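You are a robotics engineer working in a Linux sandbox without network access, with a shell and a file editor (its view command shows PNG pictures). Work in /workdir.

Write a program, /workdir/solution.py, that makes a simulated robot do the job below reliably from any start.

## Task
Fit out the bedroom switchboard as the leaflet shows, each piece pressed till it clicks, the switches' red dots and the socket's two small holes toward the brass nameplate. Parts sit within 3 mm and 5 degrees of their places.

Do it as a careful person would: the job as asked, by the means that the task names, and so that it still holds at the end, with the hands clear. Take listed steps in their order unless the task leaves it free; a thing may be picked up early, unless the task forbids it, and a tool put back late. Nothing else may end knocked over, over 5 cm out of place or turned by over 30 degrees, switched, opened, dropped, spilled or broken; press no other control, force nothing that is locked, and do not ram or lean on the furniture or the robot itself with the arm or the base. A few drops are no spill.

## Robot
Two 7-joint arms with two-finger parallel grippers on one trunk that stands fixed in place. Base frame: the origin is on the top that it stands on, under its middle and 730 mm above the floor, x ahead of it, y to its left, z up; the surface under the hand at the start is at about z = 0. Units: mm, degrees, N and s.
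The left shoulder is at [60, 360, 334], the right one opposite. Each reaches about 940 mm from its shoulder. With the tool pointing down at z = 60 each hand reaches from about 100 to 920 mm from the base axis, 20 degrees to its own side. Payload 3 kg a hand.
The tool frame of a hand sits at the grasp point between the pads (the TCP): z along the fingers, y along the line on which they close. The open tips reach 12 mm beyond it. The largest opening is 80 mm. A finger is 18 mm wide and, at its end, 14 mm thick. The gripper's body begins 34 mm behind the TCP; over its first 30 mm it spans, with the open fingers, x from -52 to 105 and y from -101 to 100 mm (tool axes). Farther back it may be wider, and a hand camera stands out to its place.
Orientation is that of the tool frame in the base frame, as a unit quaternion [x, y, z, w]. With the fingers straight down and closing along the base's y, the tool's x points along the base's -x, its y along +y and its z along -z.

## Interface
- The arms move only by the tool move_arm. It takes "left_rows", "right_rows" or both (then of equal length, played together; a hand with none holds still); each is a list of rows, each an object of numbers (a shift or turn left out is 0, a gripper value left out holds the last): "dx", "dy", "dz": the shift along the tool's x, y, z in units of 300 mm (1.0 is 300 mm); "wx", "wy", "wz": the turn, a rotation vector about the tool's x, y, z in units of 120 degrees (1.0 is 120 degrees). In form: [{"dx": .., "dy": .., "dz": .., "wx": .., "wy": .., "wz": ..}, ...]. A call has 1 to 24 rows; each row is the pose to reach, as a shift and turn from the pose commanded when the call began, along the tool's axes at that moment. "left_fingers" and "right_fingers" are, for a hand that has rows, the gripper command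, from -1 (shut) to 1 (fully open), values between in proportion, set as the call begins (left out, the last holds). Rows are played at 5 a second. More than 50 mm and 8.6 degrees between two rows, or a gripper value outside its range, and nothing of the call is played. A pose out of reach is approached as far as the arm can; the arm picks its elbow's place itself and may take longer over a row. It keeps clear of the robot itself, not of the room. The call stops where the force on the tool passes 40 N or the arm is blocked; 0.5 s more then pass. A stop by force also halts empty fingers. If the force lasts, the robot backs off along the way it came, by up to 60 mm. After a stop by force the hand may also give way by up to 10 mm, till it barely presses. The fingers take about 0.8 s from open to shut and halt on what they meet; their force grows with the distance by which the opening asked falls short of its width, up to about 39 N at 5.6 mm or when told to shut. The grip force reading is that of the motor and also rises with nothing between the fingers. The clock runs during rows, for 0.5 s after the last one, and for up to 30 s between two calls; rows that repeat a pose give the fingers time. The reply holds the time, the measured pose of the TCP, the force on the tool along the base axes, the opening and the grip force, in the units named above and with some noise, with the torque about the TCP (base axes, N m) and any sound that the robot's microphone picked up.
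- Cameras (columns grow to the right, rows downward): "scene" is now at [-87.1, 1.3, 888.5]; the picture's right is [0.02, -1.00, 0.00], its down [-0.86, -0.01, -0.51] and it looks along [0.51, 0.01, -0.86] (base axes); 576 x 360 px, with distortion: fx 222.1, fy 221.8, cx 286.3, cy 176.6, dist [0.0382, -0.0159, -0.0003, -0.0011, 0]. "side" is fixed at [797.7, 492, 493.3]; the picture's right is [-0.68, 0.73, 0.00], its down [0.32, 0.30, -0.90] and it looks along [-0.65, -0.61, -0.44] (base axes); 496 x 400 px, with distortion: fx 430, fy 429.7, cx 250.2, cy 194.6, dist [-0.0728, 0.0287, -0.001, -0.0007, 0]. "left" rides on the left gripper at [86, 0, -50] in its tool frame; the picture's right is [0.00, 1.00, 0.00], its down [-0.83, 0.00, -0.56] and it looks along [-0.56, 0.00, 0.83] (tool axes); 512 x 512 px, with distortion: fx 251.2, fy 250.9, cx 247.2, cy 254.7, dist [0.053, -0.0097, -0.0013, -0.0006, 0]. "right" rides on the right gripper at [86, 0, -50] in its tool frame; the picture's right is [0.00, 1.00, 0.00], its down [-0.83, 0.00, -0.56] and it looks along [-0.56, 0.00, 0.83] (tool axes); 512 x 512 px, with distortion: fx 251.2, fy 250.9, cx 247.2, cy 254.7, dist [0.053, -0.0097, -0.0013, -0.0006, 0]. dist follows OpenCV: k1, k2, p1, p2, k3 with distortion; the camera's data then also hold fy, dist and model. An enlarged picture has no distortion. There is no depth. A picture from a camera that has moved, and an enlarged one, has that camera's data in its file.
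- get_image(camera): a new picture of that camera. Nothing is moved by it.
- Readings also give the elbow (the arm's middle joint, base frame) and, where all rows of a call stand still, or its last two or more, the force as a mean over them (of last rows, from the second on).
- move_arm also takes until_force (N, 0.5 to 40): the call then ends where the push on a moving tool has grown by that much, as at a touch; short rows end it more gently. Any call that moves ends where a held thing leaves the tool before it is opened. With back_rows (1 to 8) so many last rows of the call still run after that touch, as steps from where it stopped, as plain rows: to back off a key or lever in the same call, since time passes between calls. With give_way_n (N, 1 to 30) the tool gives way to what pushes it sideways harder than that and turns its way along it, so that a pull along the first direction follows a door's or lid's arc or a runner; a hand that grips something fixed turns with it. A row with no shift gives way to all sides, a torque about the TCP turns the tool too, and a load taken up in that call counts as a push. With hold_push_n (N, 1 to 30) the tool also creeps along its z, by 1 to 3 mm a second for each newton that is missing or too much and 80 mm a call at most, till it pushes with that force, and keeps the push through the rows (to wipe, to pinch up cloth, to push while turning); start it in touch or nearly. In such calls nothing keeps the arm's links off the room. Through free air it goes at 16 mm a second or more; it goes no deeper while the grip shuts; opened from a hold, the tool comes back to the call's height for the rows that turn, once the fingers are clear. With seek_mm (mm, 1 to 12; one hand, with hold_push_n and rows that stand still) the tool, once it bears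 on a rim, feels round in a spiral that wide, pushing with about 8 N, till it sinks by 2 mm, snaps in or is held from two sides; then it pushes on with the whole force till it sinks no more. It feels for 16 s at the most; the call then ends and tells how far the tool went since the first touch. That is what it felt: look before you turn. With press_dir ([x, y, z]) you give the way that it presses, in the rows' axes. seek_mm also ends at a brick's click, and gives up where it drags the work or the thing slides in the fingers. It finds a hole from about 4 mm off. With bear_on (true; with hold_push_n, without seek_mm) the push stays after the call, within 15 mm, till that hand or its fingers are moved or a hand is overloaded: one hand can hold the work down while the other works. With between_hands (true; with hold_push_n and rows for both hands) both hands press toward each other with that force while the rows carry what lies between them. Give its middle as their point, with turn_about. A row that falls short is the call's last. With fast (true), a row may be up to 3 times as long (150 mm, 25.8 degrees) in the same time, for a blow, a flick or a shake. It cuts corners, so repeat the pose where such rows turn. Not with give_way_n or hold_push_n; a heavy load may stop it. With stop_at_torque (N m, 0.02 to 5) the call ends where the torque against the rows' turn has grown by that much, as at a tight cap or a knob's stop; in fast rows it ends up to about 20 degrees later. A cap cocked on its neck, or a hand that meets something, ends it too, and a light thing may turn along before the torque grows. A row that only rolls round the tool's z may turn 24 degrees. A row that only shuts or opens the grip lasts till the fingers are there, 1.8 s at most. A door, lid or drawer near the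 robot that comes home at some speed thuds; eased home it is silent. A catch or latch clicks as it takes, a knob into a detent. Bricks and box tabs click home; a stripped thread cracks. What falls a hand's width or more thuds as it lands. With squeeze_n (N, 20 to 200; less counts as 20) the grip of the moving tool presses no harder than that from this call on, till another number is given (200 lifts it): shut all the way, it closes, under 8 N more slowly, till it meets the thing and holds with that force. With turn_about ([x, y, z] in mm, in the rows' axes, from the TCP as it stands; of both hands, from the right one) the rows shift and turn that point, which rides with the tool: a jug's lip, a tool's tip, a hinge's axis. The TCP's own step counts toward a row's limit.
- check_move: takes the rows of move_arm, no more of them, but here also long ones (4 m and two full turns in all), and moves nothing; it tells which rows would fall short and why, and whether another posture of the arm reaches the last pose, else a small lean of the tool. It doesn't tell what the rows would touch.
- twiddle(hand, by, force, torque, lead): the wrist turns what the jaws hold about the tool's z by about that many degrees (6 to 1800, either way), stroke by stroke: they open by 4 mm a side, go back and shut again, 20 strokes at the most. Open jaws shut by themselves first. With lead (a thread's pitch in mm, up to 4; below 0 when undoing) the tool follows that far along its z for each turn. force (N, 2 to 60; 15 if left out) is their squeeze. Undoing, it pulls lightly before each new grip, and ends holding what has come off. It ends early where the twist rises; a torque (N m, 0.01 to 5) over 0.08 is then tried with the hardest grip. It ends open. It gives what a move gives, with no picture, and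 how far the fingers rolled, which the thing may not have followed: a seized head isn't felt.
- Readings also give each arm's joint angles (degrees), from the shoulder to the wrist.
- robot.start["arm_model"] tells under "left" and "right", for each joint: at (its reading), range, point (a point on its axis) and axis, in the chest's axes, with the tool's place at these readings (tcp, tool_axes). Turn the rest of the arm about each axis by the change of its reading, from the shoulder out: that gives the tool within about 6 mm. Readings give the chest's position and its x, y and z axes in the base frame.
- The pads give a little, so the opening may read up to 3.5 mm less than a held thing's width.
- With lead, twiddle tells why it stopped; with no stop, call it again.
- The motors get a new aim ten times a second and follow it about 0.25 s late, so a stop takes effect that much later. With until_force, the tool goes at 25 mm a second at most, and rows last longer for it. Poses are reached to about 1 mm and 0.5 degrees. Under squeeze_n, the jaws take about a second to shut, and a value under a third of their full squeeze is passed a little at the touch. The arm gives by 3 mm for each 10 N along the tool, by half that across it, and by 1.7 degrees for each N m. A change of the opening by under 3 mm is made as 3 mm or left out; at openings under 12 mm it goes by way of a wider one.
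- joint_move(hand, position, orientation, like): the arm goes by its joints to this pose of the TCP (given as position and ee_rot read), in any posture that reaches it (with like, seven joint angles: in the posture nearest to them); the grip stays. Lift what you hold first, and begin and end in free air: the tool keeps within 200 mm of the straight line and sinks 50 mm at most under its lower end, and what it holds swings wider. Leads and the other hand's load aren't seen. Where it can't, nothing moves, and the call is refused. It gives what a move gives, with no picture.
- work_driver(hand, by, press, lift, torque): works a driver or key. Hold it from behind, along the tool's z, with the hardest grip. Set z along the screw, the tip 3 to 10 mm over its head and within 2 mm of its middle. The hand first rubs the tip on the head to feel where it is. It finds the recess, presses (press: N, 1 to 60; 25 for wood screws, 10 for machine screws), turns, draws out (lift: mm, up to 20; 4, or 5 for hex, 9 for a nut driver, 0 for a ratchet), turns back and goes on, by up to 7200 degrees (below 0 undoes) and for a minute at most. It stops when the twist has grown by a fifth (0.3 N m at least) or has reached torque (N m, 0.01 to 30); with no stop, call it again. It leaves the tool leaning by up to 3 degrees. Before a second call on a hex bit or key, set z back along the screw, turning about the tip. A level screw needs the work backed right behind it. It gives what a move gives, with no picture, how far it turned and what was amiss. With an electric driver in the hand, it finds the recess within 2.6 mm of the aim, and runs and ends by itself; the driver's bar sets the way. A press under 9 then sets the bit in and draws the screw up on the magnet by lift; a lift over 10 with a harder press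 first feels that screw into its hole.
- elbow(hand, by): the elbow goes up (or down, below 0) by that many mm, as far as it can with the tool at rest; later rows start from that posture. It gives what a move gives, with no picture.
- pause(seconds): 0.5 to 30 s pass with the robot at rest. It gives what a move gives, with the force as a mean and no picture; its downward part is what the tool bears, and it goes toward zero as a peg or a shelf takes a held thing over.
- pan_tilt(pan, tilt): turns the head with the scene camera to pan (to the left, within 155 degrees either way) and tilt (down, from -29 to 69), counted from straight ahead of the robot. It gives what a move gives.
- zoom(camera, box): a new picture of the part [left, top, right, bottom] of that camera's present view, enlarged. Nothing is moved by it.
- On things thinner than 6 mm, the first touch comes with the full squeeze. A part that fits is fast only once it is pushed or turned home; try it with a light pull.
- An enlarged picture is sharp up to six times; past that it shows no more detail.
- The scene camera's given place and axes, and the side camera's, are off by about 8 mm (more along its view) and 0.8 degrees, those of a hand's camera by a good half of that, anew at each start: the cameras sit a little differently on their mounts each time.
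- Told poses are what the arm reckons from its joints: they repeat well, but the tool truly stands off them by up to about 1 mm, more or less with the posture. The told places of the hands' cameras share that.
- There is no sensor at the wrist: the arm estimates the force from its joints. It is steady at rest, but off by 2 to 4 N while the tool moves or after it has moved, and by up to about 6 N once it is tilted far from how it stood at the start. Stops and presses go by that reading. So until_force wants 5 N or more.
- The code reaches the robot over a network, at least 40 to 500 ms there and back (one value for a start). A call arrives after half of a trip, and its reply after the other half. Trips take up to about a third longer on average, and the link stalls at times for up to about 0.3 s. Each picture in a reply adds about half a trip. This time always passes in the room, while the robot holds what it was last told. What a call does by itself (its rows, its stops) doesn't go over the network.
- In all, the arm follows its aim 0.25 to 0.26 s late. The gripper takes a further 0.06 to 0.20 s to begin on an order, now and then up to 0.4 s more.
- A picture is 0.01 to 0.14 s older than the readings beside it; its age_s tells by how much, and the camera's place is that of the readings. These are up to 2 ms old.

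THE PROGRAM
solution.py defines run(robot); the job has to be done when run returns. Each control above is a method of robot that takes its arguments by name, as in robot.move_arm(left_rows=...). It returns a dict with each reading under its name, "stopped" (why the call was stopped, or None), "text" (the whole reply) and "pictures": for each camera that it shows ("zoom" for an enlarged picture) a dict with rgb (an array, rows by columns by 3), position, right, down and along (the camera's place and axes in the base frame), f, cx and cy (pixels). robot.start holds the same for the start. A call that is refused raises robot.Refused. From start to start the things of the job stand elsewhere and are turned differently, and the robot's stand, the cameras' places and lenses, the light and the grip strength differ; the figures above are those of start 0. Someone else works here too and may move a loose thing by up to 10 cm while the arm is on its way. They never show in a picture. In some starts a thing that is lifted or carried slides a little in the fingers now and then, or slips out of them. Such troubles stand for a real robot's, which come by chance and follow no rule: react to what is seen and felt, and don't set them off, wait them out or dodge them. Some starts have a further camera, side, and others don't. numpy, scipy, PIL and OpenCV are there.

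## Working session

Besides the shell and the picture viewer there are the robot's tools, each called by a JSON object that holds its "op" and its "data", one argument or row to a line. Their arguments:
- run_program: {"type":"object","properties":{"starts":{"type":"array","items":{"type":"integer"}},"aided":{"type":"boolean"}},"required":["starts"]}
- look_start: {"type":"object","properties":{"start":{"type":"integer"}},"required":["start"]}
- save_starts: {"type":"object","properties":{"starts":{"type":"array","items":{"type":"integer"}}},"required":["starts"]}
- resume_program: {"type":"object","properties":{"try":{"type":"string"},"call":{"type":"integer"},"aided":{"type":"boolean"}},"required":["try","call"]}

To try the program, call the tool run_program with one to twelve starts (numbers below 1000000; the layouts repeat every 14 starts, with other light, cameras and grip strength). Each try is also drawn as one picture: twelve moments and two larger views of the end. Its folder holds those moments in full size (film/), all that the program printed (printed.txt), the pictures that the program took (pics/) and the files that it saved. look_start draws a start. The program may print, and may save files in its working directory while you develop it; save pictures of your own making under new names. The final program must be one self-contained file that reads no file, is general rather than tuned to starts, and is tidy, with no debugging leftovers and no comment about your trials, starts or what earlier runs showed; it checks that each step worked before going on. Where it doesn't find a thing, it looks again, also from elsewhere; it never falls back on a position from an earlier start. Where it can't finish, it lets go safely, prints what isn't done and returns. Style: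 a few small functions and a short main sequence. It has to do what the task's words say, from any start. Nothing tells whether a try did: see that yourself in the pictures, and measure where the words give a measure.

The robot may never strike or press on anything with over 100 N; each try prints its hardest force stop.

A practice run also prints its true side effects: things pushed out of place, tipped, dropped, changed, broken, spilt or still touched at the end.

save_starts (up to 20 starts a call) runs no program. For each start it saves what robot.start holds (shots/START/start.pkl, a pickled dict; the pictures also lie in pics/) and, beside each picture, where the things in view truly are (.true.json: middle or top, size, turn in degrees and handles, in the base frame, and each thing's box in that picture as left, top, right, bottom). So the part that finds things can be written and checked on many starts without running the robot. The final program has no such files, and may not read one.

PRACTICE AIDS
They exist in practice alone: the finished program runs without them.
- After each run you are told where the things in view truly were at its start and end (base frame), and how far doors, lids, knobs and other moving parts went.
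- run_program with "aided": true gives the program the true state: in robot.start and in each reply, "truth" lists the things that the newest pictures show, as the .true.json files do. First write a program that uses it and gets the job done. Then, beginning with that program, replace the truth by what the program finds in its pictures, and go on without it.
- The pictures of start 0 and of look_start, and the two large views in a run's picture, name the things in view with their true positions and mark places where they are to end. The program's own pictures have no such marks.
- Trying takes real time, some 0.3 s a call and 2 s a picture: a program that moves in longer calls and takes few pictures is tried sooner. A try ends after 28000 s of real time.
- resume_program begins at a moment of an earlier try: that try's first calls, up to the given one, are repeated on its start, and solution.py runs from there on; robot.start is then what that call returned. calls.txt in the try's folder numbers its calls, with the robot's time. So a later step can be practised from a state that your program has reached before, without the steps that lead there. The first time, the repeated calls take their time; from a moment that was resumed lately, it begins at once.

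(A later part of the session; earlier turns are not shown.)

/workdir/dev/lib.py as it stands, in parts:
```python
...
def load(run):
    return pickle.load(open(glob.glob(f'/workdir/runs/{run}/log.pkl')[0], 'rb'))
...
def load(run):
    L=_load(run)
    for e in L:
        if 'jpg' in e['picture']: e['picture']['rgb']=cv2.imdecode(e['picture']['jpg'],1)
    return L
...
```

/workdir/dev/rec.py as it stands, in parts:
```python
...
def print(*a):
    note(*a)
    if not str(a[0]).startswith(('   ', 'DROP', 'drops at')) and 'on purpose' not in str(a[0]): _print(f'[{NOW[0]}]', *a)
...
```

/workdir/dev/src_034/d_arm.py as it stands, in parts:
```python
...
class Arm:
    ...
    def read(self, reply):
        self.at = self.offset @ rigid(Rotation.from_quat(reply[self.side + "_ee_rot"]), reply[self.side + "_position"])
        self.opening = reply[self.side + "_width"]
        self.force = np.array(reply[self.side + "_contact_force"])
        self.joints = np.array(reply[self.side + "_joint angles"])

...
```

{"op": "run_program", "data": {
  "starts": [116,117,118,119,120,121,122,123,124,125,126,127],
  "aided": false
}}

```text
start 116: the program ran to its end; ended at 736 s after 403 calls; force stops 0; side effects: none; picture: runs/034_start116/film.png
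truly, at the start (base frame, mm): empty switchboard middle [202.0, -70.0, 26.0], turned -91.0 degrees; indicator module middle [381.0, 284.0, 26.0], turned -90.0 degrees; bell module middle [211.0, 245.0, 26.0], turned -90.0 degrees; socket module middle [296.0, 294.0, 24.0], turned -90.0 degrees; regulator module middle [296.0, 194.0, 29.0], turned -90.0 degrees; switch module middle [211.0, 315.0, 27.0], turned -90.0 degrees; switch module middle [210.0, 175.0, 27.0], turned 90.0 degrees; switch module middle [381.0, 204.0, 27.0], turned -90.0 degrees; cover frame middle [318.0, -340.0, 21.0], turned -2.0 degrees; fan knob middle [255.0, -433.0, 17.0], turned -92.0 degrees; night light middle [400.0, -438.0, 45.0], turned -92.0 degrees; switchboard leaflet middle [590.0, -52.0, 133.0], turned -91.0 degrees; cover board middle [317.0, -385.0, 13.0], turned -92.0 degrees; module board middle [296.0, 244.0, 4.0], turned -90.0 degrees
truly, at the end (base frame, mm): empty switchboard middle [202.0, -71.0, 26.0], turned -91.0 degrees; indicator module middle [204.0, 21.0, 50.0], turned -91.0 degrees; bell module middle [202.0, -94.0, 50.0], turned -91.0 degrees; socket module middle [203.0, -36.0, 48.0], turned -91.0 degrees; regulator module middle [201.0, -151.0, 53.0], turned 89.0 degrees; switch module middle [202.0, -117.0, 51.0], turned -91.0 degrees; switch module middle [203.0, -71.0, 51.0], turned -91.0 degrees; switch module middle [204.0, -2.0, 51.0], turned -91.0 degrees; cover frame middle [202.0, -71.0, 57.0], turned 89.0 degrees; fan knob middle [201.0, -151.0, 73.0], turned 57.0 degrees; night light middle [194.0, -36.0, 83.0], turned 89.0 degrees; cover board middle [317.0, -385.0, 13.0], turned -92.0 degrees
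All pieces are in place.

start 117: the program ran to its end; ended at 699 s after 400 calls; force stops 0; side effects: none; picture: runs/034_start117/film.png
truly, at the start (base frame, mm): empty switchboard middle [207.0, -88.0, 26.0], turned -90.0 degrees; indicator module middle [367.0, 252.0, 26.0], turned -86.0 degrees; bell module middle [200.0, 200.0, 26.0], turned -86.0 degrees; socket module middle [281.0, 256.0, 24.0], turned -86.0 degrees; regulator module middle [288.0, 156.0, 29.0], turned -86.0 degrees; switch module middle [195.0, 270.0, 27.0], turned -86.0 degrees; switch module middle [205.0, 130.0, 27.0], turned 94.0 degrees; switch module middle [372.0, 172.0, 27.0], turned -86.0 degrees; cover frame middle [316.0, -351.0, 21.0], turned -8.0 degrees; fan knob middle [243.0, -436.0, 17.0], turned -98.0 degrees; night light middle [387.0, -457.0, 45.0], turned -98.0 degrees; switchboard leaflet middle [554.0, -4.0, 133.0], turned -85.0 degrees; cover board middle [310.0, -395.0, 13.0], turned -98.0 degrees
truly, at the end (base frame, mm): empty switchboard middle [208.0, -89.0, 26.0], turned -90.0 degrees; indicator module middle [208.0, 3.0, 50.0], turned -90.0 degrees; bell module middle [208.0, -112.0, 50.0], turned -90.0 degrees; socket module middle [208.0, -55.0, 48.0], turned -90.0 degrees; regulator module middle [208.0, -170.0, 53.0], turned 90.0 degrees; switch module middle [208.0, -135.0, 51.0], turned -90.0 degrees; switch module middle [208.0, -89.0, 51.0], turned -90.0 degrees; switch module middle [208.0, -20.0, 51.0], turned -90.0 degrees; cover frame middle [208.0, -89.0, 57.0], turned 90.0 degrees; fan knob middle [208.0, -170.0, 73.0], turned 22.0 degrees; night light middle [199.0, -54.0, 83.0], turned 90.0 degrees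; cover board middle [309.0, -395.0, 13.0], turned -98.0 degrees
All pieces are in place.

start 118: the program ran to its end; ended at 885 s after 410 calls; force stops 0; side effects: none; picture: runs/034_start118/film.png
truly, at the start (base frame, mm): empty switchboard middle [217.0, -129.0, 26.0], turned -80.0 degrees; indicator module middle [365.0, 240.0, 26.0], turned -81.0 degrees; bell module middle [204.0, 174.0, 26.0], turned -81.0 degrees; socket module middle [280.0, 236.0, 24.0], turned -81.0 degrees; regulator module middle [295.0, 138.0, 29.0], turned -81.0 degrees; switch module middle [193.0, 243.0, 27.0], turned -81.0 degrees; switch module middle [215.0, 104.0, 27.0], turned 99.0 degrees; switch module middle [378.0, 161.0, 27.0], turned -81.0 degrees; cover frame middle [299.0, -395.0, 21.0], turned 8.0 degrees; fan knob middle [253.0, -498.0, 17.0], turned -82.0 degrees; night light middle [396.0, -477.0, 45.0], turned -82.0 degrees; switchboard leaflet middle [585.0, -205.0, 133.0], turned -87.0 degrees; cover board middle [305.0, -440.0, 13.0], turned -82.0 degrees; module board middle [288.0, 187.0, 4.0], turned -81.0 degrees
truly, at the end (base frame, mm): empty switchboard middle [217.0, -128.0, 26.0], turned -80.0 degrees; indicator module middle [202.0, -37.0, 50.0], turned -80.0 degrees; bell module middle [221.0, -151.0, 50.0], turned -80.0 degrees; socket module middle [211.0, -94.0, 48.0], turned -80.0 degrees; regulator module middle [231.0, -207.0, 53.0], turned 100.0 degrees; switch module middle [225.0, -173.0, 51.0], turned -80.0 degrees; switch module middle [217.0, -128.0, 51.0], turned -80.0 degrees; switch module middle [206.0, -60.0, 51.0], turned -80.0 degrees; cover frame middle [217.0, -128.0, 57.0], turned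 -81.0 degrees; fan knob middle [231.0, -207.0, 73.0], turned 16.0 degrees; night light middle [203.0, -95.0, 83.0], turned -80.0 degrees; cover board middle [305.0, -440.0, 13.0], turned -82.0 degrees
Setback: the switch is not where it was.
All pieces are in place.

start 119: the program ran to its end; ended at 695 s after 406 calls; force stops 1, the hardest at 43 N; side effects: none; picture: runs/034_start119/film.png
truly, at the start (base frame, mm): empty switchboard middle [209.0, -86.0, 26.0], turned -81.0 degrees; indicator module middle [380.0, 245.0, 26.0], turned -90.0 degrees; bell module middle [210.0, 205.0, 26.0], turned -90.0 degrees; socket module middle [295.0, 255.0, 24.0], turned -90.0 degrees; regulator module middle [295.0, 155.0, 29.0], turned -90.0 degrees; switch module middle [210.0, 275.0, 27.0], turned -90.0 degrees; switch module middle [210.0, 135.0, 27.0], turned 90.0 degrees; switch module middle [380.0, 165.0, 27.0], turned -90.0 degrees; cover frame middle [310.0, -332.0, 21.0], turned -5.0 degrees; fan knob middle [242.0, -421.0, 17.0], turned -95.0 degrees; night light middle [386.0, -435.0, 45.0], turned -95.0 degrees; switchboard leaflet middle [584.0, -112.0, 133.0], turned -89.0 degrees; cover board middle [306.0, -377.0, 13.0], turned -95.0 degrees; module board middle [295.0, 205.0, 4.0], turned -90.0 degrees
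truly, at the end (base frame, mm): empty switchboard middle [209.0, -87.0, 26.0], turned -82.0 degrees; indicator module middle [195.0, 4.0, 50.0], turned -82.0 degrees; bell module middle [212.0, -110.0, 50.0], turned 98.0 degrees; socket module middle [204.0, -53.0, 48.0], turned -82.0 degrees; regulator module middle [220.0, -167.0, 53.0], turned 98.0 degrees; switch module middle [216.0, -133.0, 51.0], turned -82.0 degrees; switch module middle [208.0, -87.0, 51.0], turned -82.0 degrees; switch module middle [199.0, -19.0, 51.0], turned -81.0 degrees; cover frame middle [209.0, -87.0, 57.0], turned -82.0 degrees; fan knob middle [220.0, -167.0, 73.0], turned 32.0 degrees; night light middle [195.0, -54.0, 84.0], turned 98.0 degrees; cover board middle [306.0, -377.0, 13.0], turned -95.0 degrees
All pieces are in place.

start 120: the program ran to its end; ended at 876 s after 437 calls; force stops 0; side effects: none; picture: runs/034_start120/film.png
truly, at the start (base frame, mm): empty switchboard middle [214.0, -74.0, 26.0], turned -89.0 degrees; indicator module middle [373.0, 272.0, 26.0], turned -91.0 degrees; bell module middle [202.0, 237.0, 26.0], turned -91.0 degrees; socket module middle [288.0, 284.0, 24.0], turned -91.0 degrees; regulator module middle [286.0, 184.0, 29.0], turned -91.0 degrees; switch module middle [204.0, 306.0, 27.0], turned -91.0 degrees; switch module middle [200.0, 167.0, 27.0], turned 89.0 degrees; switch module middle [371.0, 192.0, 27.0], turned -91.0 degrees; cover frame middle [329.0, -332.0, 21.0], turned -15.0 degrees; fan knob middle [247.0, -409.0, 17.0], turned -105.0 degrees; night light middle [387.0, -445.0, 45.0], turned -105.0 degrees; switchboard leaflet middle [590.0, -77.0, 133.0], turned -90.0 degrees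; cover board middle [318.0, -376.0, 13.0], turned -105.0 degrees
truly, at the end (base frame, mm): empty switchboard middle [214.0, -74.0, 26.0], turned -89.0 degrees; indicator module middle [213.0, 18.0, 50.0], turned -89.0 degrees; bell module middle [214.0, -97.0, 50.0], turned 91.0 degrees; socket module middle [213.0, -40.0, 48.0], turned -89.0 degrees; regulator module middle [215.0, -155.0, 53.0], turned 91.0 degrees; switch module middle [215.0, -120.0, 51.0], turned -89.0 degrees; switch module middle [214.0, -74.0, 51.0], turned -89.0 degrees; switch module middle [213.0, -5.0, 51.0], turned -89.0 degrees; cover frame middle [214.0, -74.0, 57.0], turned 91.0 degrees; fan knob middle [215.0, -155.0, 73.0], turned 16.0 degrees; night light middle [205.0, -39.0, 83.0], turned 91.0 degrees; cover board middle [318.0, -376.0, 13.0], turned -104.0 degrees
Setback: the bell is not where it was.
All pieces are in place.

start 121: the program ran to its end; ended at 638 s after 382 calls; force stops 0; side effects: none; picture: runs/034_start121/film.png
truly, at the start (base frame, mm): empty switchboard middle [201.0, -74.0, 26.0], turned -93.0 degrees; indicator module middle [380.0, 245.0, 26.0], turned -90.0 degrees; bell module middle [210.0, 205.0, 26.0], turned -90.0 degrees; socket module middle [295.0, 255.0, 24.0], turned -90.0 degrees; regulator module middle [295.0, 155.0, 29.0], turned -90.0 degrees; switch module middle [210.0, 275.0, 27.0], turned -90.0 degrees; switch module middle [210.0, 135.0, 27.0], turned 90.0 degrees; switch module middle [380.0, 165.0, 27.0], turned -90.0 degrees; cover frame middle [299.0, -326.0, 21.0], turned 2.0 degrees; fan knob middle [243.0, -423.0, 17.0], turned -88.0 degrees; night light middle [388.0, -418.0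, 45.0], turned -88.0 degrees; switchboard leaflet middle [566.0, 40.0, 133.0], turned -94.0 degrees; cover board middle [301.0, -371.0, 13.0], turned -88.0 degrees; module board middle [295.0, 205.0, 4.0], turned -90.0 degrees
truly, at the end (base frame, mm): empty switchboard middle [201.0, -74.0, 26.0], turned -93.0 degrees; indicator module middle [207.0, 17.0, 50.0], turned -93.0 degrees; bell module middle [200.0, -97.0, 50.0], turned 87.0 degrees; socket module middle [203.0, -40.0, 48.0], turned -93.0 degrees; regulator module middle [197.0, -155.0, 53.0], turned 87.0 degrees; switch module middle [199.0, -120.0, 51.0], turned -93.0 degrees; switch module middle [202.0, -75.0, 51.0], turned -93.0 degrees; switch module middle [206.0, -6.0, 51.0], turned -93.0 degrees; cover frame middle [201.0, -74.0, 57.0], turned 87.0 degrees; fan knob middle [197.0, -155.0, 73.0], turned 53.0 degrees; night light middle [194.0, -39.0, 83.0], turned 87.0 degrees; cover board middle [300.0, -371.0, 13.0], turned -88.0 degrees
All pieces are in place.

start 122: the program ran to its end; ended at 787 s after 423 calls; force stops 1, the hardest at 40 N; side effects: none; picture: runs/034_start122/film.png
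truly, at the start (base frame, mm): empty switchboard middle [216.0, -18.0, 26.0], turned -91.0 degrees; indicator module middle [362.0, 324.0, 26.0], turned -82.0 degrees; bell module middle [199.0, 262.0, 26.0], turned -82.0 degrees; socket module middle [276.0, 322.0, 24.0], turned -82.0 degrees; regulator module middle [290.0, 223.0, 29.0], turned -82.0 degrees; switch module middle [190.0, 331.0, 27.0], turned -82.0 degrees; switch module middle [208.0, 192.0, 27.0], turned 98.0 degrees; switch module middle [372.0, 244.0, 27.0], turned -82.0 degrees; cover frame middle [333.0, -254.0, 21.0], turned -8.0 degrees; fan knob middle [260.0, -339.0, 17.0], turned -98.0 degrees; night light middle [404.0, -361.0, 45.0], turned -98.0 degrees; switchboard leaflet middle [590.0, -30.0, 133.0], turned -90.0 degrees; cover board middle [327.0, -299.0, 13.0], turned -98.0 degrees; module board middle [283.0, 273.0, 4.0], turned -82.0 degrees
truly, at the end (base frame, mm): empty switchboard middle [216.0, -18.0, 26.0], turned -91.0 degrees; indicator module middle [218.0, 74.0, 50.0], turned -91.0 degrees; bell module middle [216.0, -41.0, 50.0], turned -91.0 degrees; socket module middle [217.0, 16.0, 48.0], turned -91.0 degrees; regulator module middle [214.0, -99.0, 53.0], turned -91.0 degrees; switch module middle [215.0, -64.0, 51.0], turned -91.0 degrees; switch module middle [216.0, -18.0, 51.0], turned -91.0 degrees; switch module middle [218.0, 51.0, 51.0], turned -91.0 degrees; cover frame middle [216.0, -18.0, 57.0], turned 89.0 degrees; fan knob middle [214.0, -99.0, 73.0], turned 171.0 degrees; night light middle [208.0, 17.0, 84.0], turned 89.0 degrees
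Setback: the hand met something on its way down to the regulator.
All pieces are in place.

start 123: the program ran to its end; ended at 708 s after 404 calls; force stops 0; side effects: none; picture: runs/034_start123/film.png
truly, at the start (base frame, mm): empty switchboard middle [208.0, -68.0, 26.0], turned -92.0 degrees; indicator module middle [373.0, 265.0, 26.0], turned -94.0 degrees; bell module middle [200.0, 238.0, 26.0], turned -94.0 degrees; socket module middle [289.0, 281.0, 24.0], turned -94.0 degrees; regulator module middle [281.0, 182.0, 29.0], turned -94.0 degrees; switch module middle [206.0, 308.0, 27.0], turned -94.0 degrees; switch module middle [195.0, 168.0, 27.0], turned 86.0 degrees; switch module middle [367.0, 185.0, 27.0], turned -94.0 degrees; cover frame middle [299.0, -332.0, 21.0], turned 9.0 degrees; fan knob middle [255.0, -435.0, 17.0], turned -81.0 degrees; night light middle [398.0, -412.0, 45.0], turned -81.0 degrees; switchboard leaflet middle [594.0, -75.0, 133.0], turned -91.0 degrees; cover board middle [306.0, -376.0, 13.0], turned -81.0 degrees
truly, at the end (base frame, mm): empty switchboard middle [211.0, -69.0, 26.0], turned -92.0 degrees; indicator module middle [215.0, 23.0, 50.0], turned -92.0 degrees; bell module middle [211.0, -92.0, 51.0], turned -92.0 degrees; socket module middle [213.0, -35.0, 48.0], turned -92.0 degrees; regulator module middle [209.0, -150.0, 53.0], turned -92.0 degrees; switch module middle [210.0, -115.0, 51.0], turned -92.0 degrees; switch module middle [212.0, -69.0, 51.0], turned -92.0 degrees; switch module middle [214.0, 0.0, 51.0], turned -92.0 degrees; cover frame middle [211.0, -69.0, 57.0], turned 88.0 degrees; fan knob middle [209.0, -150.0, 73.0], turned 67.0 degrees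; night light middle [203.0, -34.0, 83.0], turned 88.0 degrees; cover board middle [306.0, -376.0, 13.0], turned -81.0 degrees
All pieces are in place.

start 124: the program ran to its end; ended at 1114 s after 595 calls; force stops 0; side effects: none; picture: runs/034_start124/film.png
truly, at the start (base frame, mm): empty switchboard middle [220.0, 17.0, 26.0], turned -95.0 degrees; indicator module middle [379.0, 335.0, 26.0], turned -92.0 degrees; bell module middle [208.0, 300.0, 26.0], turned -92.0 degrees; socket module middle [294.0, 348.0, 24.0], turned -92.0 degrees; regulator module middle [292.0, 248.0, 29.0], turned -92.0 degrees; switch module middle [210.0, 370.0, 27.0], turned -92.0 degrees; switch module middle [206.0, 230.0, 27.0], turned 88.0 degrees; switch module middle [377.0, 255.0, 27.0], turned -92.0 degrees; cover frame middle [304.0, -230.0, 21.0], turned -6.0 degrees; fan knob middle [234.0, -318.0, 17.0], turned -96.0 degrees; night light middle [379.0, -333.0, 45.0], turned -96.0 degrees; switchboard leaflet middle [589.0, 28.0, 133.0], turned -91.0 degrees; module board middle [293.0, 298.0, 4.0], turned -92.0 degrees; cover board middle [299.0, -274.0, 13.0], turned -96.0 degrees
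truly, at the end (base frame, mm): empty switchboard middle [219.0, 19.0, 26.0], turned -95.0 degrees; indicator module middle [227.0, 111.0, 50.0], turned -95.0 degrees; bell module middle [217.0, -4.0, 50.0], turned -95.0 degrees; socket module middle [222.0, 54.0, 48.0], turned -95.0 degrees; regulator module middle [211.0, -61.0, 53.0], turned -95.0 degrees; switch module middle [214.0, -27.0, 51.0], turned -95.0 degrees; switch module middle [219.0, 19.0, 51.0], turned -95.0 degrees; switch module middle [225.0, 88.0, 51.0], turned -95.0 degrees; cover frame middle [219.0, 19.0, 57.0], turned 85.0 degrees; fan knob middle [211.0, -61.0, 73.0], turned 169.0 degrees; night light middle [213.0, 54.0, 84.0], turned -95.0 degrees
Setback: the left hand did not arrive (stopped in row 6 (left hand): the held thing left the tool; the commanded pose is now the measured one).
Setback: the right hand did not arrive (stopped in row 6 (right hand): the held thing left the tool; the commanded pose is now the measured one).
Setback: the light would not go in.
All pieces are in place.

start 125: the program ran to its end; ended at 766 s after 389 calls; force stops 0; side effects: none; picture: runs/034_start125/film.png
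truly, at the start (base frame, mm): empty switchboard middle [216.0, 21.0, 26.0], turned -101.0 degrees; indicator module middle [373.0, 368.0, 26.0], turned -86.0 degrees; bell module middle [206.0, 316.0, 26.0], turned -86.0 degrees; socket module middle [287.0, 372.0, 24.0], turned -86.0 degrees; regulator module middle [294.0, 272.0, 29.0], turned -86.0 degrees; switch module middle [201.0, 386.0, 27.0], turned -86.0 degrees; switch module middle [211.0, 246.0, 27.0], turned 94.0 degrees; switch module middle [378.0, 288.0, 27.0], turned -86.0 degrees; cover frame middle [313.0, -223.0, 21.0], turned 1.0 degrees; fan knob middle [254.0, -318.0, 17.0], turned -89.0 degrees; night light middle [399.0, -317.0, 45.0], turned -89.0 degrees; switchboard leaflet middle [570.0, 6.0, 133.0], turned -90.0 degrees; cover board middle [313.0, -268.0, 13.0], turned -89.0 degrees
truly, at the end (base frame, mm): empty switchboard middle [216.0, 21.0, 26.0], turned -101.0 degrees; indicator module middle [233.0, 111.0, 50.0], turned 79.0 degrees; bell module middle [212.0, -2.0, 50.0], turned -101.0 degrees; socket module middle [222.0, 55.0, 48.0], turned -101.0 degrees; regulator module middle [200.0, -58.0, 53.0], turned -101.0 degrees; switch module middle [207.0, -24.0, 51.0], turned -101.0 degrees; switch module middle [216.0, 21.0, 51.0], turned -101.0 degrees; switch module middle [229.0, 88.0, 51.0], turned -101.0 degrees; cover frame middle [216.0, 21.0, 57.0], turned 79.0 degrees; fan knob middle [200.0, -58.0, 73.0], turned 170.0 degrees; night light middle [214.0, 56.0, 83.0], turned 79.0 degrees; module board middle [291.0, 322.0, 4.0], turned -86.0 degrees
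All pieces are in place.

start 126: the program ran to its end; ended at 1233 s after 573 calls; force stops 1, the hardest at 41 N; side effects: none; picture: runs/034_start126/film.png
truly, at the start (base frame, mm): empty switchboard middle [210.0, -84.0, 26.0], turned -91.0 degrees; indicator module middle [380.0, 245.0, 26.0], turned -90.0 degrees; bell module middle [210.0, 205.0, 26.0], turned -90.0 degrees; socket module middle [295.0, 255.0, 24.0], turned -90.0 degrees; regulator module middle [295.0, 155.0, 29.0], turned -90.0 degrees; switch module middle [210.0, 275.0, 27.0], turned -90.0 degrees; switch module middle [210.0, 135.0, 27.0], turned 90.0 degrees; switch module middle [380.0, 165.0, 27.0], turned -90.0 degrees; cover frame middle [306.0, -314.0, 21.0], turned 4.0 degrees; fan knob middle [253.0, -414.0, 17.0], turned -86.0 degrees; night light middle [398.0, -403.0, 45.0], turned -86.0 degrees; switchboard leaflet middle [557.0, -19.0, 133.0], turned -89.0 degrees; cover board middle [309.0, -359.0, 13.0], turned -86.0 degrees; module board middle [295.0, 205.0, 4.0], turned -90.0 degrees
truly, at the end (base frame, mm): empty switchboard middle [211.0, -84.0, 26.0], turned -91.0 degrees; indicator module middle [213.0, 8.0, 50.0], turned -90.0 degrees; bell module middle [211.0, -107.0, 50.0], turned -91.0 degrees; socket module middle [212.0, -50.0, 48.0], turned -91.0 degrees; regulator module middle [210.0, -165.0, 53.0], turned 89.0 degrees; switch module middle [211.0, -130.0, 51.0], turned -91.0 degrees; switch module middle [211.0, -84.0, 52.0], turned -90.0 degrees; switch module middle [212.0, -15.0, 51.0], turned -91.0 degrees; cover frame middle [211.0, -84.0, 57.0], turned 89.0 degrees; fan knob middle [210.0, -165.0, 73.0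], turned 60.0 degrees; night light middle [202.0, -49.0, 83.0], turned 89.0 degrees; cover board middle [309.0, -359.0, 13.0], turned -86.0 degrees
Setback: the right hand did not arrive (stopped in row 19 (right hand): the held thing left the tool; the commanded pose is now the measured one).
Setback: the bell has slid too far in the fingers.
Setback: the switch is not where it was.
Setback: the switch did not click home.
All pieces are in place.

start 127: the program ran to its end; ended at 738 s after 404 calls; force stops 0; side effects: none; picture: runs/034_start127/film.png
truly, at the start (base frame, mm): empty switchboard middle [209.0, 20.0, 26.0], turned -103.0 degrees; indicator module middle [373.0, 359.0, 26.0], turned -85.0 degrees; bell module middle [207.0, 304.0, 26.0], turned -85.0 degrees; socket module middle [287.0, 362.0, 24.0], turned -85.0 degrees; regulator module middle [296.0, 262.0, 29.0], turned -85.0 degrees; switch module middle [201.0, 374.0, 27.0], turned -85.0 degrees; switch module middle [213.0, 235.0, 27.0], turned 95.0 degrees; switch module middle [380.0, 280.0, 27.0], turned -85.0 degrees; cover frame middle [317.0, -238.0, 21.0], turned 11.0 degrees; fan knob middle [277.0, -343.0, 17.0], turned -79.0 degrees; night light middle [419.0, -315.0, 45.0], turned -79.0 degrees; switchboard leaflet middle [596.0, 38.0, 133.0], turned -91.0 degrees; module board middle [292.0, 312.0, 4.0], turned -85.0 degrees; cover board middle [326.0, -283.0, 13.0], turned -79.0 degrees
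truly, at the end (base frame, mm): empty switchboard middle [208.0, 20.0, 26.0], turned -103.0 degrees; indicator module middle [228.0, 109.0, 50.0], turned 77.0 degrees; bell module middle [203.0, -3.0, 50.0], turned -103.0 degrees; socket module middle [216.0, 53.0, 48.0], turned -103.0 degrees; regulator module middle [190.0, -59.0, 53.0], turned -103.0 degrees; switch module middle [198.0, -25.0, 52.0], turned -103.0 degrees; switch module middle [208.0, 20.0, 51.0], turned -103.0 degrees; switch module middle [224.0, 87.0, 51.0], turned -103.0 degrees; cover frame middle [208.0, 20.0, 57.0], turned 77.0 degrees; fan knob middle [190.0, -59.0, 73.0], turned 178.0 degrees; night light middle [207.0, 55.0, 83.0], turned 77.0 degrees
All pieces are in place.
```

```bash
cd /workdir; cmp solution.py dev/final_034.py && echo same; ls runs/034_start126 | head -20; ls runs/034_start126/film | head -20; ls runs/034_start126/pics | tail -4; head -c 900 runs/034_start126/calls.txt; echo; for d in runs/034_*; do echo $d $(grep -ci "click\|snap" $d/calls.txt); done
```

```text
same
calls.txt
film
film.png
pics
printed.txt
solution.py
00_0s.png
01_49s.png
02_93s.png
03_147s.png
04_211s.png
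05_294s.png
06_372s.png
07_516s.png
08_747s.png
09_926s.png
10_1087s.png
11_1233s.png
611_zoom.json
611_zoom.png
626_zoom.json
626_zoom.png
1 1.5 s move_arm
2 2.7 s move_arm
3 7.5 s move_arm
4 11.0 s move_arm
5 16.6 s move_arm
6 16.9 s zoom
7 30.8 s zoom
8 36.6 s move_arm
9 41.7 s move_arm
10 42.0 s zoom
11 45.5 s move_arm
12 45.8 s zoom
13 48.9 s move_arm
14 49.2 s zoom
15 52.4 s move_arm
16 52.7 s zoom
17 58.6 s move_arm
18 61.0 s move_arm
19 66.4 s move_arm
20 66.7 s zoom
21 69.8 s move_arm
22 70.1 s zoom
23 73.5 s move_arm
24 73.9 s zoom
25 77.0 s move_arm
26 77.3 s zoom
27 80.5 s move_arm
28 80.8 s zoom
29 86.7 s move_arm
30 88.7 s move_arm
31 89.0 s zoom
32 93.3 s move_arm
33 93.6 s zoom
34 96.4 s zoom
35 98.7 s zoom
36 101.0 s zoom
37 103.2 s zoom
38 105.6 s zoom
39 106.1 s zoom
40 106.6 s zoom
41 119.5 s move_arm
42 123.1 s move_arm
43 123.5 s zoom
44 129.9 s zoom
45 132.0 s zoom
46 134.4 s zoom
47 138.3 s move_arm
48 138.7 s check_move
49 143.1 s move_arm
50 143.5 s check_move
51 143.8 s zoom
52 147.4 s move_arm
53 
runs/034_start116 0
runs/034_start117 0
runs/034_start118 0
runs/034_start119 0
runs/034_start120 0
runs/034_start121 0
runs/034_start122 0
runs/034_start123 0
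runs/034_start124 0
runs/034_start125 0
runs/034_start126 0
runs/034_start127 0
```

View /workdir/runs/034_start126/film.png

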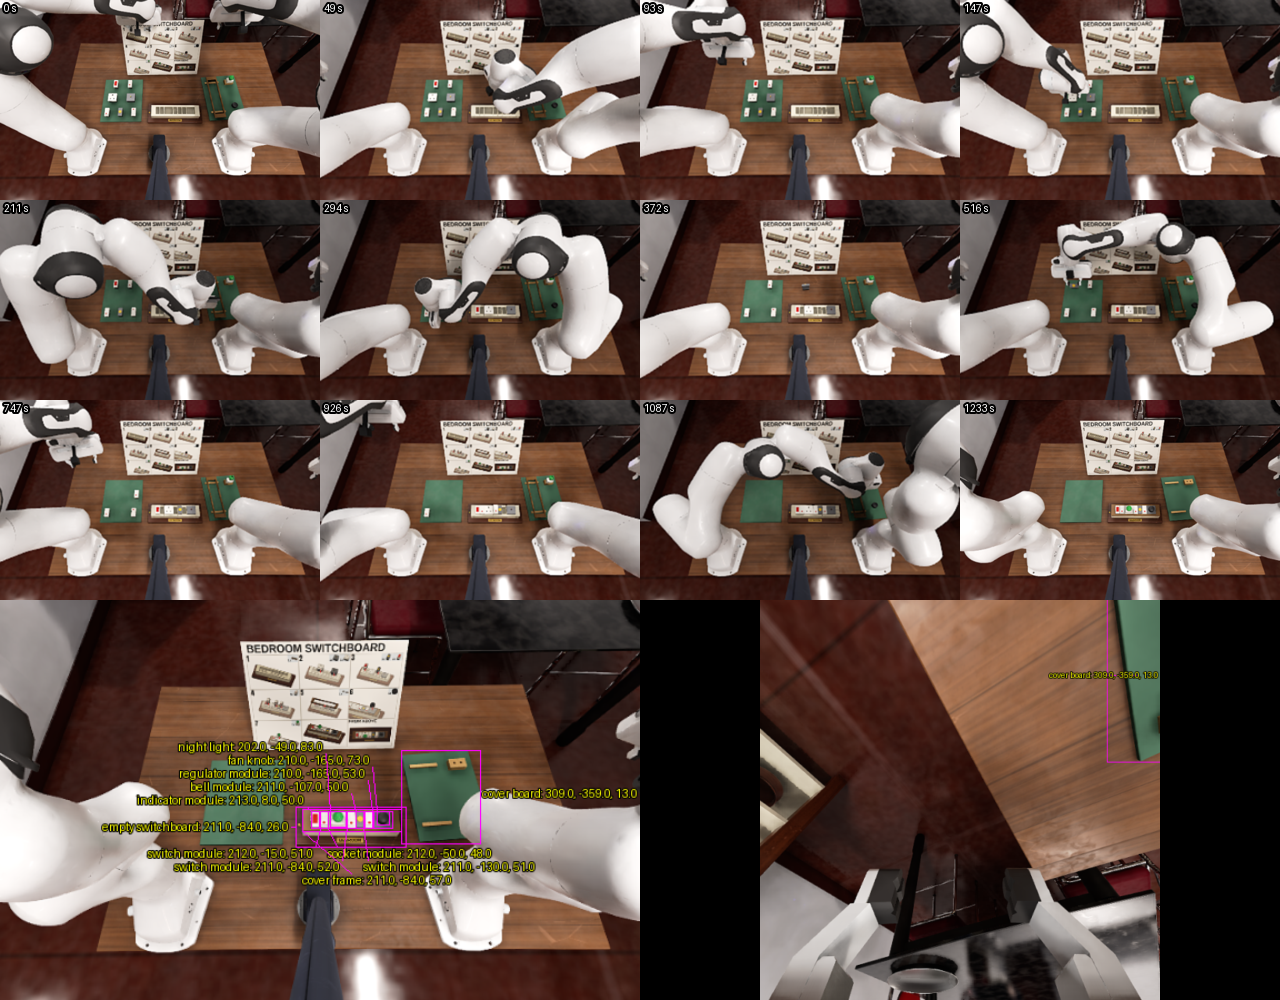

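```bash
cd /workdir && cat dev/rec.py | head -95; sed -n 1,8p dev/lib.py; sed -n 26,31p dev/lib.py
```

```text
# ---- recorder (development only)
import pickle as _pk, traceback as _tb, time as _time
np.set_printoptions(precision=1, suppress=True, linewidth=200)
LOG, TRUTH, NOW, TRACE = [], [None], [0, 0], []
def note(*a): TRACE.append(f'[{NOW[0]} t{NOW[1]:.0f}] ' + ' '.join(str(x) for x in a))
_print = print
def print(*a):
    note(*a)
    if not str(a[0]).startswith(('   ', 'DROP', 'drops at')) and 'on purpose' not in str(a[0]): _print(f'[{NOW[0]}]', *a)
_view_init, _look, _fit = View.__init__, Arm.look, fit
def _init(self, picture, mount, blockers):
    _view_init(self, picture, mount, blockers); self.picture = picture
View.__init__ = _init
def _rec_look(self, *a, **k):
    v = _look(self, *a, **k); v.n = len(LOG)
    pic = dict(v.picture); pic['jpg'] = cv2.imencode('.jpg', pic.pop('rgb'), [1, 97])[1]
    LOG.append(dict(picture=pic, mount=self.mount, at=self.at, opening=self.opening, side=self.side, fits=[], truth=TRUTH[0], call=NOW[0],
                    why='/'.join(f.name for f in _tb.extract_stack()[-3:-1])))
    return v
Arm.look = _rec_look
def _name(shapes): return next((k for k, s in SHAPES.items() if s is shapes), f'board{JOB[0].done}')
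def fit(view, shapes, guess, slack, axes=None):
    T, sure = _fit(view, shapes, guess, slack, axes)
    e = LOG[view.n]
    e['fits'].append(dict(name=_name(shapes), guess=guess, T=T, sure=sure, slack=slack, axes=axes, blockers=[s.points for s in view.blockers[5:] if s.planes is not None] if len(e['fits']) < 6 else None))
    if not any(w in e['why'] for w in ('confirm', 'lookout', 'identify')):
        A = pose(*guess[:3, 3]) if axes is None else axes
        note(f"  v{view.n} {e['why']} {_name(shapes)} sure {sure:.2f} moved", untwist(inv(A) @ T @ inv(guess) @ A), 'at', T[:3, 3], f'{heading(T):.1f}')
    return T, sure
JOB = [None]
_job_init, _next = Job.__init__, Job.next_move
def _ji(self, robot): JOB[0] = self; _job_init(self, robot)
Job.__init__ = _ji
def _nm(self):
    SNAPS.append(dict(call=NOW[0], done=self.done, board=self.board, loose=[(p.kind, p.pose) for p in self.loose], ground=np.float16(self.ground),
                      arms=[{k: v for k, v in a.__dict__.items() if k != 'robot'} for a in self.arms]))
    t0 = _time.process_time(); piece, grip, place = out = _next(self); W = piece.pose @ grip.tool
    note('MOVE', piece.kind, piece.pose[:3, 3], grip.arm.side, f'w{grip.width} yaw {heading(W):.0f} lean {np.degrees(np.arcsin(W[2, 0])):.0f} ->',
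         'seat' if place.is_seat else place.pose[:3, 3], f'{heading(place.pose @ grip.tool):.0f} lean {np.degrees(np.arcsin((place.pose @ grip.tool)[2, 0])):.0f} tilt {tilt(piece.pose):.0f}>{tilt(place.pose):.0f} {_time.process_time() - t0:.0f}s', self.arms[0].joints.astype(int)[[2, 4]], self.arms[1].joints.astype(int)[[2, 4]])
    return out
Job.next_move = _nm
_survey = Job.survey
KNOWN = {}
NAMES = {'indicator module':'indicator','bell module':'bell','socket module':'socket','regulator module':'regulator','switch module':'switch','cover frame':'frame','fan knob':'knob','night light':'light'}
def _sv(self):
    t0, n0 = _time.process_time(), len(LOG); _survey(self)
    true = {(NAMES[t['name']], tuple(t['centre']), t['tilt']) for e in LOG[n0:] for t in e['truth'] or [] if t['name'] in NAMES}
    out = []
    for p in self.loose:
        c = cloud(SHAPES[p.kind]); c = apply(p.pose, (c.min(0) + c.max(0)) / 2)
        t = min((t for t in true if t[0] == p.kind), key=lambda t: norm(c - t[1]), default=(None, (0, 0, 0), 0)); true.discard(t)
        if tilt(p.pose) > 3 or p.kind == STEPS[self.done][0] or norm(c - t[1]) > 5 or t[2] > 3:
            out.append(f'{p.kind} {c.round().astype(int)} t{tilt(p.pose):.0f} (true t{t[2]:.0f} off {norm(c - t[1]):.0f})')
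    miss = list(filter(self.missing, SHAPES))
    note('SURVEY', f'{_time.process_time() - t0:.0f}s v{n0}-{len(LOG) - 1}', '; '.join(out), *(['MISSING', miss, [t for t in true if t[0] in miss and (t[1][2] < 45 or t[2] > 3 or t[0] != 'switch')]] if miss else []))
Job.survey = _sv
ERR, SNAPS = [], []
_play = Arm.play
def _rec_play(self, poses, opening=None, **o):
    before = self.aim; ok = _play(self, poses, opening, **o)
    ERR.append(dict(call=NOW[0], side=self.side, before=before, aim=self.aim, at=self.at, ok=ok, n=len(poses), force=self.force, options=o, why='/'.join(f.name for f in _tb.extract_stack()[-3:-1])))
    ERR[-1]['joints'] = self.joints
    job, names = JOB[0], [f.name for f in _tb.extract_stack()]
    if job.load is not None and 'insert' in names and not {'travel', 'release'} & set(names):
        gap = untwist(inv(job.board @ STEPS[job.done][1]) @ job.load.where())
        note('    at', names[names.index('insert') + 1], gap[:3], self.force, 'CLICK' * self.clicked, self.joints.astype(int)[1:6] if self.clicked else '')
    return ok
Arm.play = _rec_play
class Spy:
    def __init__(s, r): s.r, s.start, s.Refused = r, r.start, r.Refused
    def __getattr__(s, name):
        def call(**k):
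            out = getattr(s.r, name)(**k); NOW[0] += 1; NOW[1] = out.get('time', NOW[1])
            if 'truth' in out: TRUTH[0] = out['truth']
            if out.get('stopped') or 'heard' in out:
                side = 'left' if 'left_rows' in k else 'right'
                note('    stopped:', (out.get('stopped') or '').replace('the force on the tool changed by as much as was asked', 'TOUCH').split('; the commanded')[0][11:150], '| heard:', out.get('heard'), out[side + '_position'], out[side + '_contact_force'], out[side + '_width'])
            if name == 'check_move' and 'fall short' in out['text']: note('    CHECK', out['text'][:170])
            if 'seek_mm' in k or name == 'joint_move' or 'out of reach' in out['text']: note('    TEXT', [l for l in out['text'].split('\n') if not l.startswith(('left_', 'right_', 'chest', 'time'))], out.get('left_joint angles'), out.get('right_joint angles'))
            return out
        return call
_run = run
def run(robot):
    t0 = _time.time()
    try: _run(Spy(robot))
    except Exception: print(_tb.format_exc()[-700:])
    finally:
        print(f'views {len(LOG)} sim {NOW[1]:.0f}s real {_time.time() - t0:.0f}s cpu {_time.process_time():.0f}s')
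        _pk.dump(LOG, open('log.pkl', 'wb')); _pk.dump((ERR, SNAPS), open('state.pkl', 'wb')); open('trace.txt', 'w').write('\n'.join(TRACE) + '\n')
import glob, pickle, sys, time
exec(''.join(open(f).read() for f in sorted(glob.glob('/workdir/src/[a-z]_*.py'))))
np.set_printoptions(precision=2, suppress=True, linewidth=200)
from PIL import Image
def load(run):
    return pickle.load(open(glob.glob(f'/workdir/runs/{run}/log.pkl')[0], 'rb'))
def view_of(e, mount=None):
    return View(e['picture'], e['mount'] if mount is None else mount, [s.moved(e['at']) for s in hand_shapes(e['opening'])])
def load(run):
    L=_load(run)
    for e in L:
        if 'jpg' in e['picture']: e['picture']['rgb']=cv2.imdecode(e['picture']['jpg'],1)
    return L
def shapes_of(name): return board_shapes(int(name[5:])) if name.startswith('board') else SHAPES[name]
```

```bash
cd /workdir && python3 - <<'E'
import cv2,glob,numpy as np
rows=[]
for d in sorted(glob.glob('runs/034_*')):
    f=sorted(glob.glob(d+'/film/*.png')); a,b=cv2.imread(f[0]),cv2.imread(f[-1])
    h,w=a.shape[:2]
    pair=np.hstack([cv2.resize(x[int(.03*h):int(.72*h),int(.22*w):int(.8*w)],(300,225),interpolation=cv2.INTER_AREA) for x in (a,b)])
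    cv2.putText(pair,d[-3:],(4,18),0,.6,(0,255,255),2); rows.append(pair)
cv2.imwrite('/tmp/ends.png',np.vstack([np.hstack(rows[i:i+3]) for i in range(0,12,3)])); print(a.shape)
E
```

```text
(400, 640, 3)
```

View /tmp/ends.png

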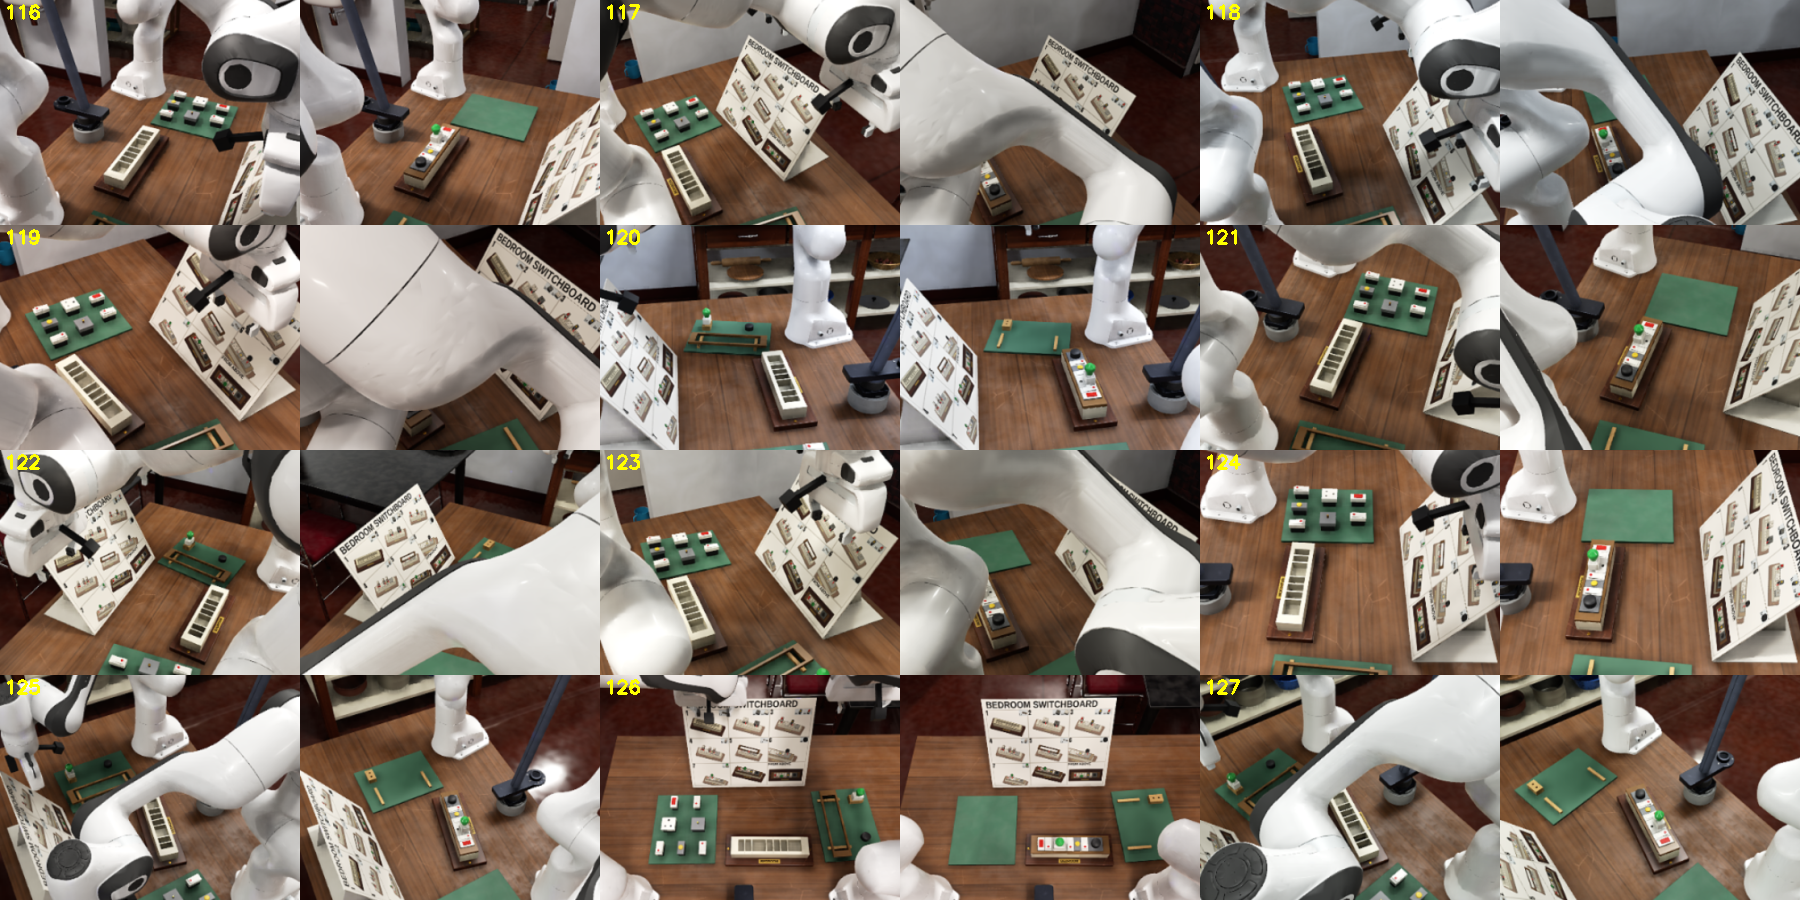

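```bash
cd /workdir && python3 - <<'E'
import glob,pickle,re,collections,numpy as np
C=collections.defaultdict(list); odd=[]
for d in sorted(glob.glob('runs/03[0-3]_*')+glob.glob('runs/02[6-9]_*')):
    try: L=pickle.load(open(d+'/log.pkl','rb')); tr=open(d+'/trace.txt').read()
    except Exception: continue
    T=[e['truth'] for e in L if e['truth'] and sum(t['name'].endswith('module') and t['centre'][2]>45 for t in e['truth'])==7]
    if not T: continue
    for t in T[-1]:
        if t['name'].endswith('module'):
            C[t['name']].append(t['centre'][2])
            if t['centre'][2]>{'switch':51.4,'bell':50.4,'indicator':50.4,'socket':48.6,'regulator':53.6}[t['name'].split()[0]]:
                odd.append((d[5:],t['name'],t['centre'],t['tilt'],'snaps',len(re.findall('heard: .*(snap|click)',tr)),'unheard' if 'not heard' in tr else ''))
for k,v in C.items(): print(k,sorted(collections.Counter(v).items()))
for o in odd[:25]: print(o)
E
grep -ho "heard: [^[]*" runs/033_*/trace.txt | sort | uniq -c | sort -rn | head
```

```text
indicator module [(50.0, 56)]
bell module [(50.0, 50), (51.0, 6)]
socket module [(48.0, 56)]
regulator module [(53.0, 56)]
switch module [(51.0, 156), (52.0, 11), (55.0, 1)]
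('026_start59', 'bell module', [207.0, -100.0, 51.0], 0, 'snaps', 10, '')
('026_start59', 'switch module', [189.0, -10.0, 52.0], 0, 'snaps', 10, '')
('026_start65', 'switch module', [202.0, -75.0, 52.0], 0, 'snaps', 10, '')
('026_start66', 'bell module', [217.0, -41.0, 51.0], 0, 'snaps', 10, '')
('030_start72', 'switch module', [221.0, 17.0, 52.0], 0, 'snaps', 10, '')
('030_start74', 'switch module', [203.0, -2.0, 52.0], 0, 'snaps', 9, '')
('030_start75', 'switch module', [207.0, -135.0, 52.0], 0, 'snaps', 9, '')
('030_start76', 'bell module', [221.0, -152.0, 51.0], 0, 'snaps', 9, '')
('031_start85', 'switch module', [199.0, -24.0, 52.0], 0, 'snaps', 10, '')
('032_start100', 'bell module', [217.0, -6.0, 51.0], 0, 'snaps', 10, '')
('032_start102', 'switch module', [202.0, -71.0, 52.0], 1, 'snaps', 6, '')
('032_start102', 'switch module', [346.0, -59.0, 55.0], 84, 'snaps', 6, '')
('032_start92', 'switch module', [215.0, -75.0, 52.0], 0, 'snaps', 9, '')
('032_start94', 'switch module', [218.0, 50.0, 52.0], 0, 'snaps', 10, '')
('033_start106', 'switch module', [212.0, -4.0, 52.0], 0, 'snaps', 10, '')
('033_start113', 'bell module', [205.0, -4.0, 51.0], 0, 'snaps', 9, '')
('033_start115', 'bell module', [208.0, -100.0, 51.0], 0, 'snaps', 10, '')
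('033_start115', 'switch module', [190.0, -10.0, 52.0], 0, 'snaps', 10, '')
    147 heard: None 
     95 heard: snap 
     19 heard: thud 
```

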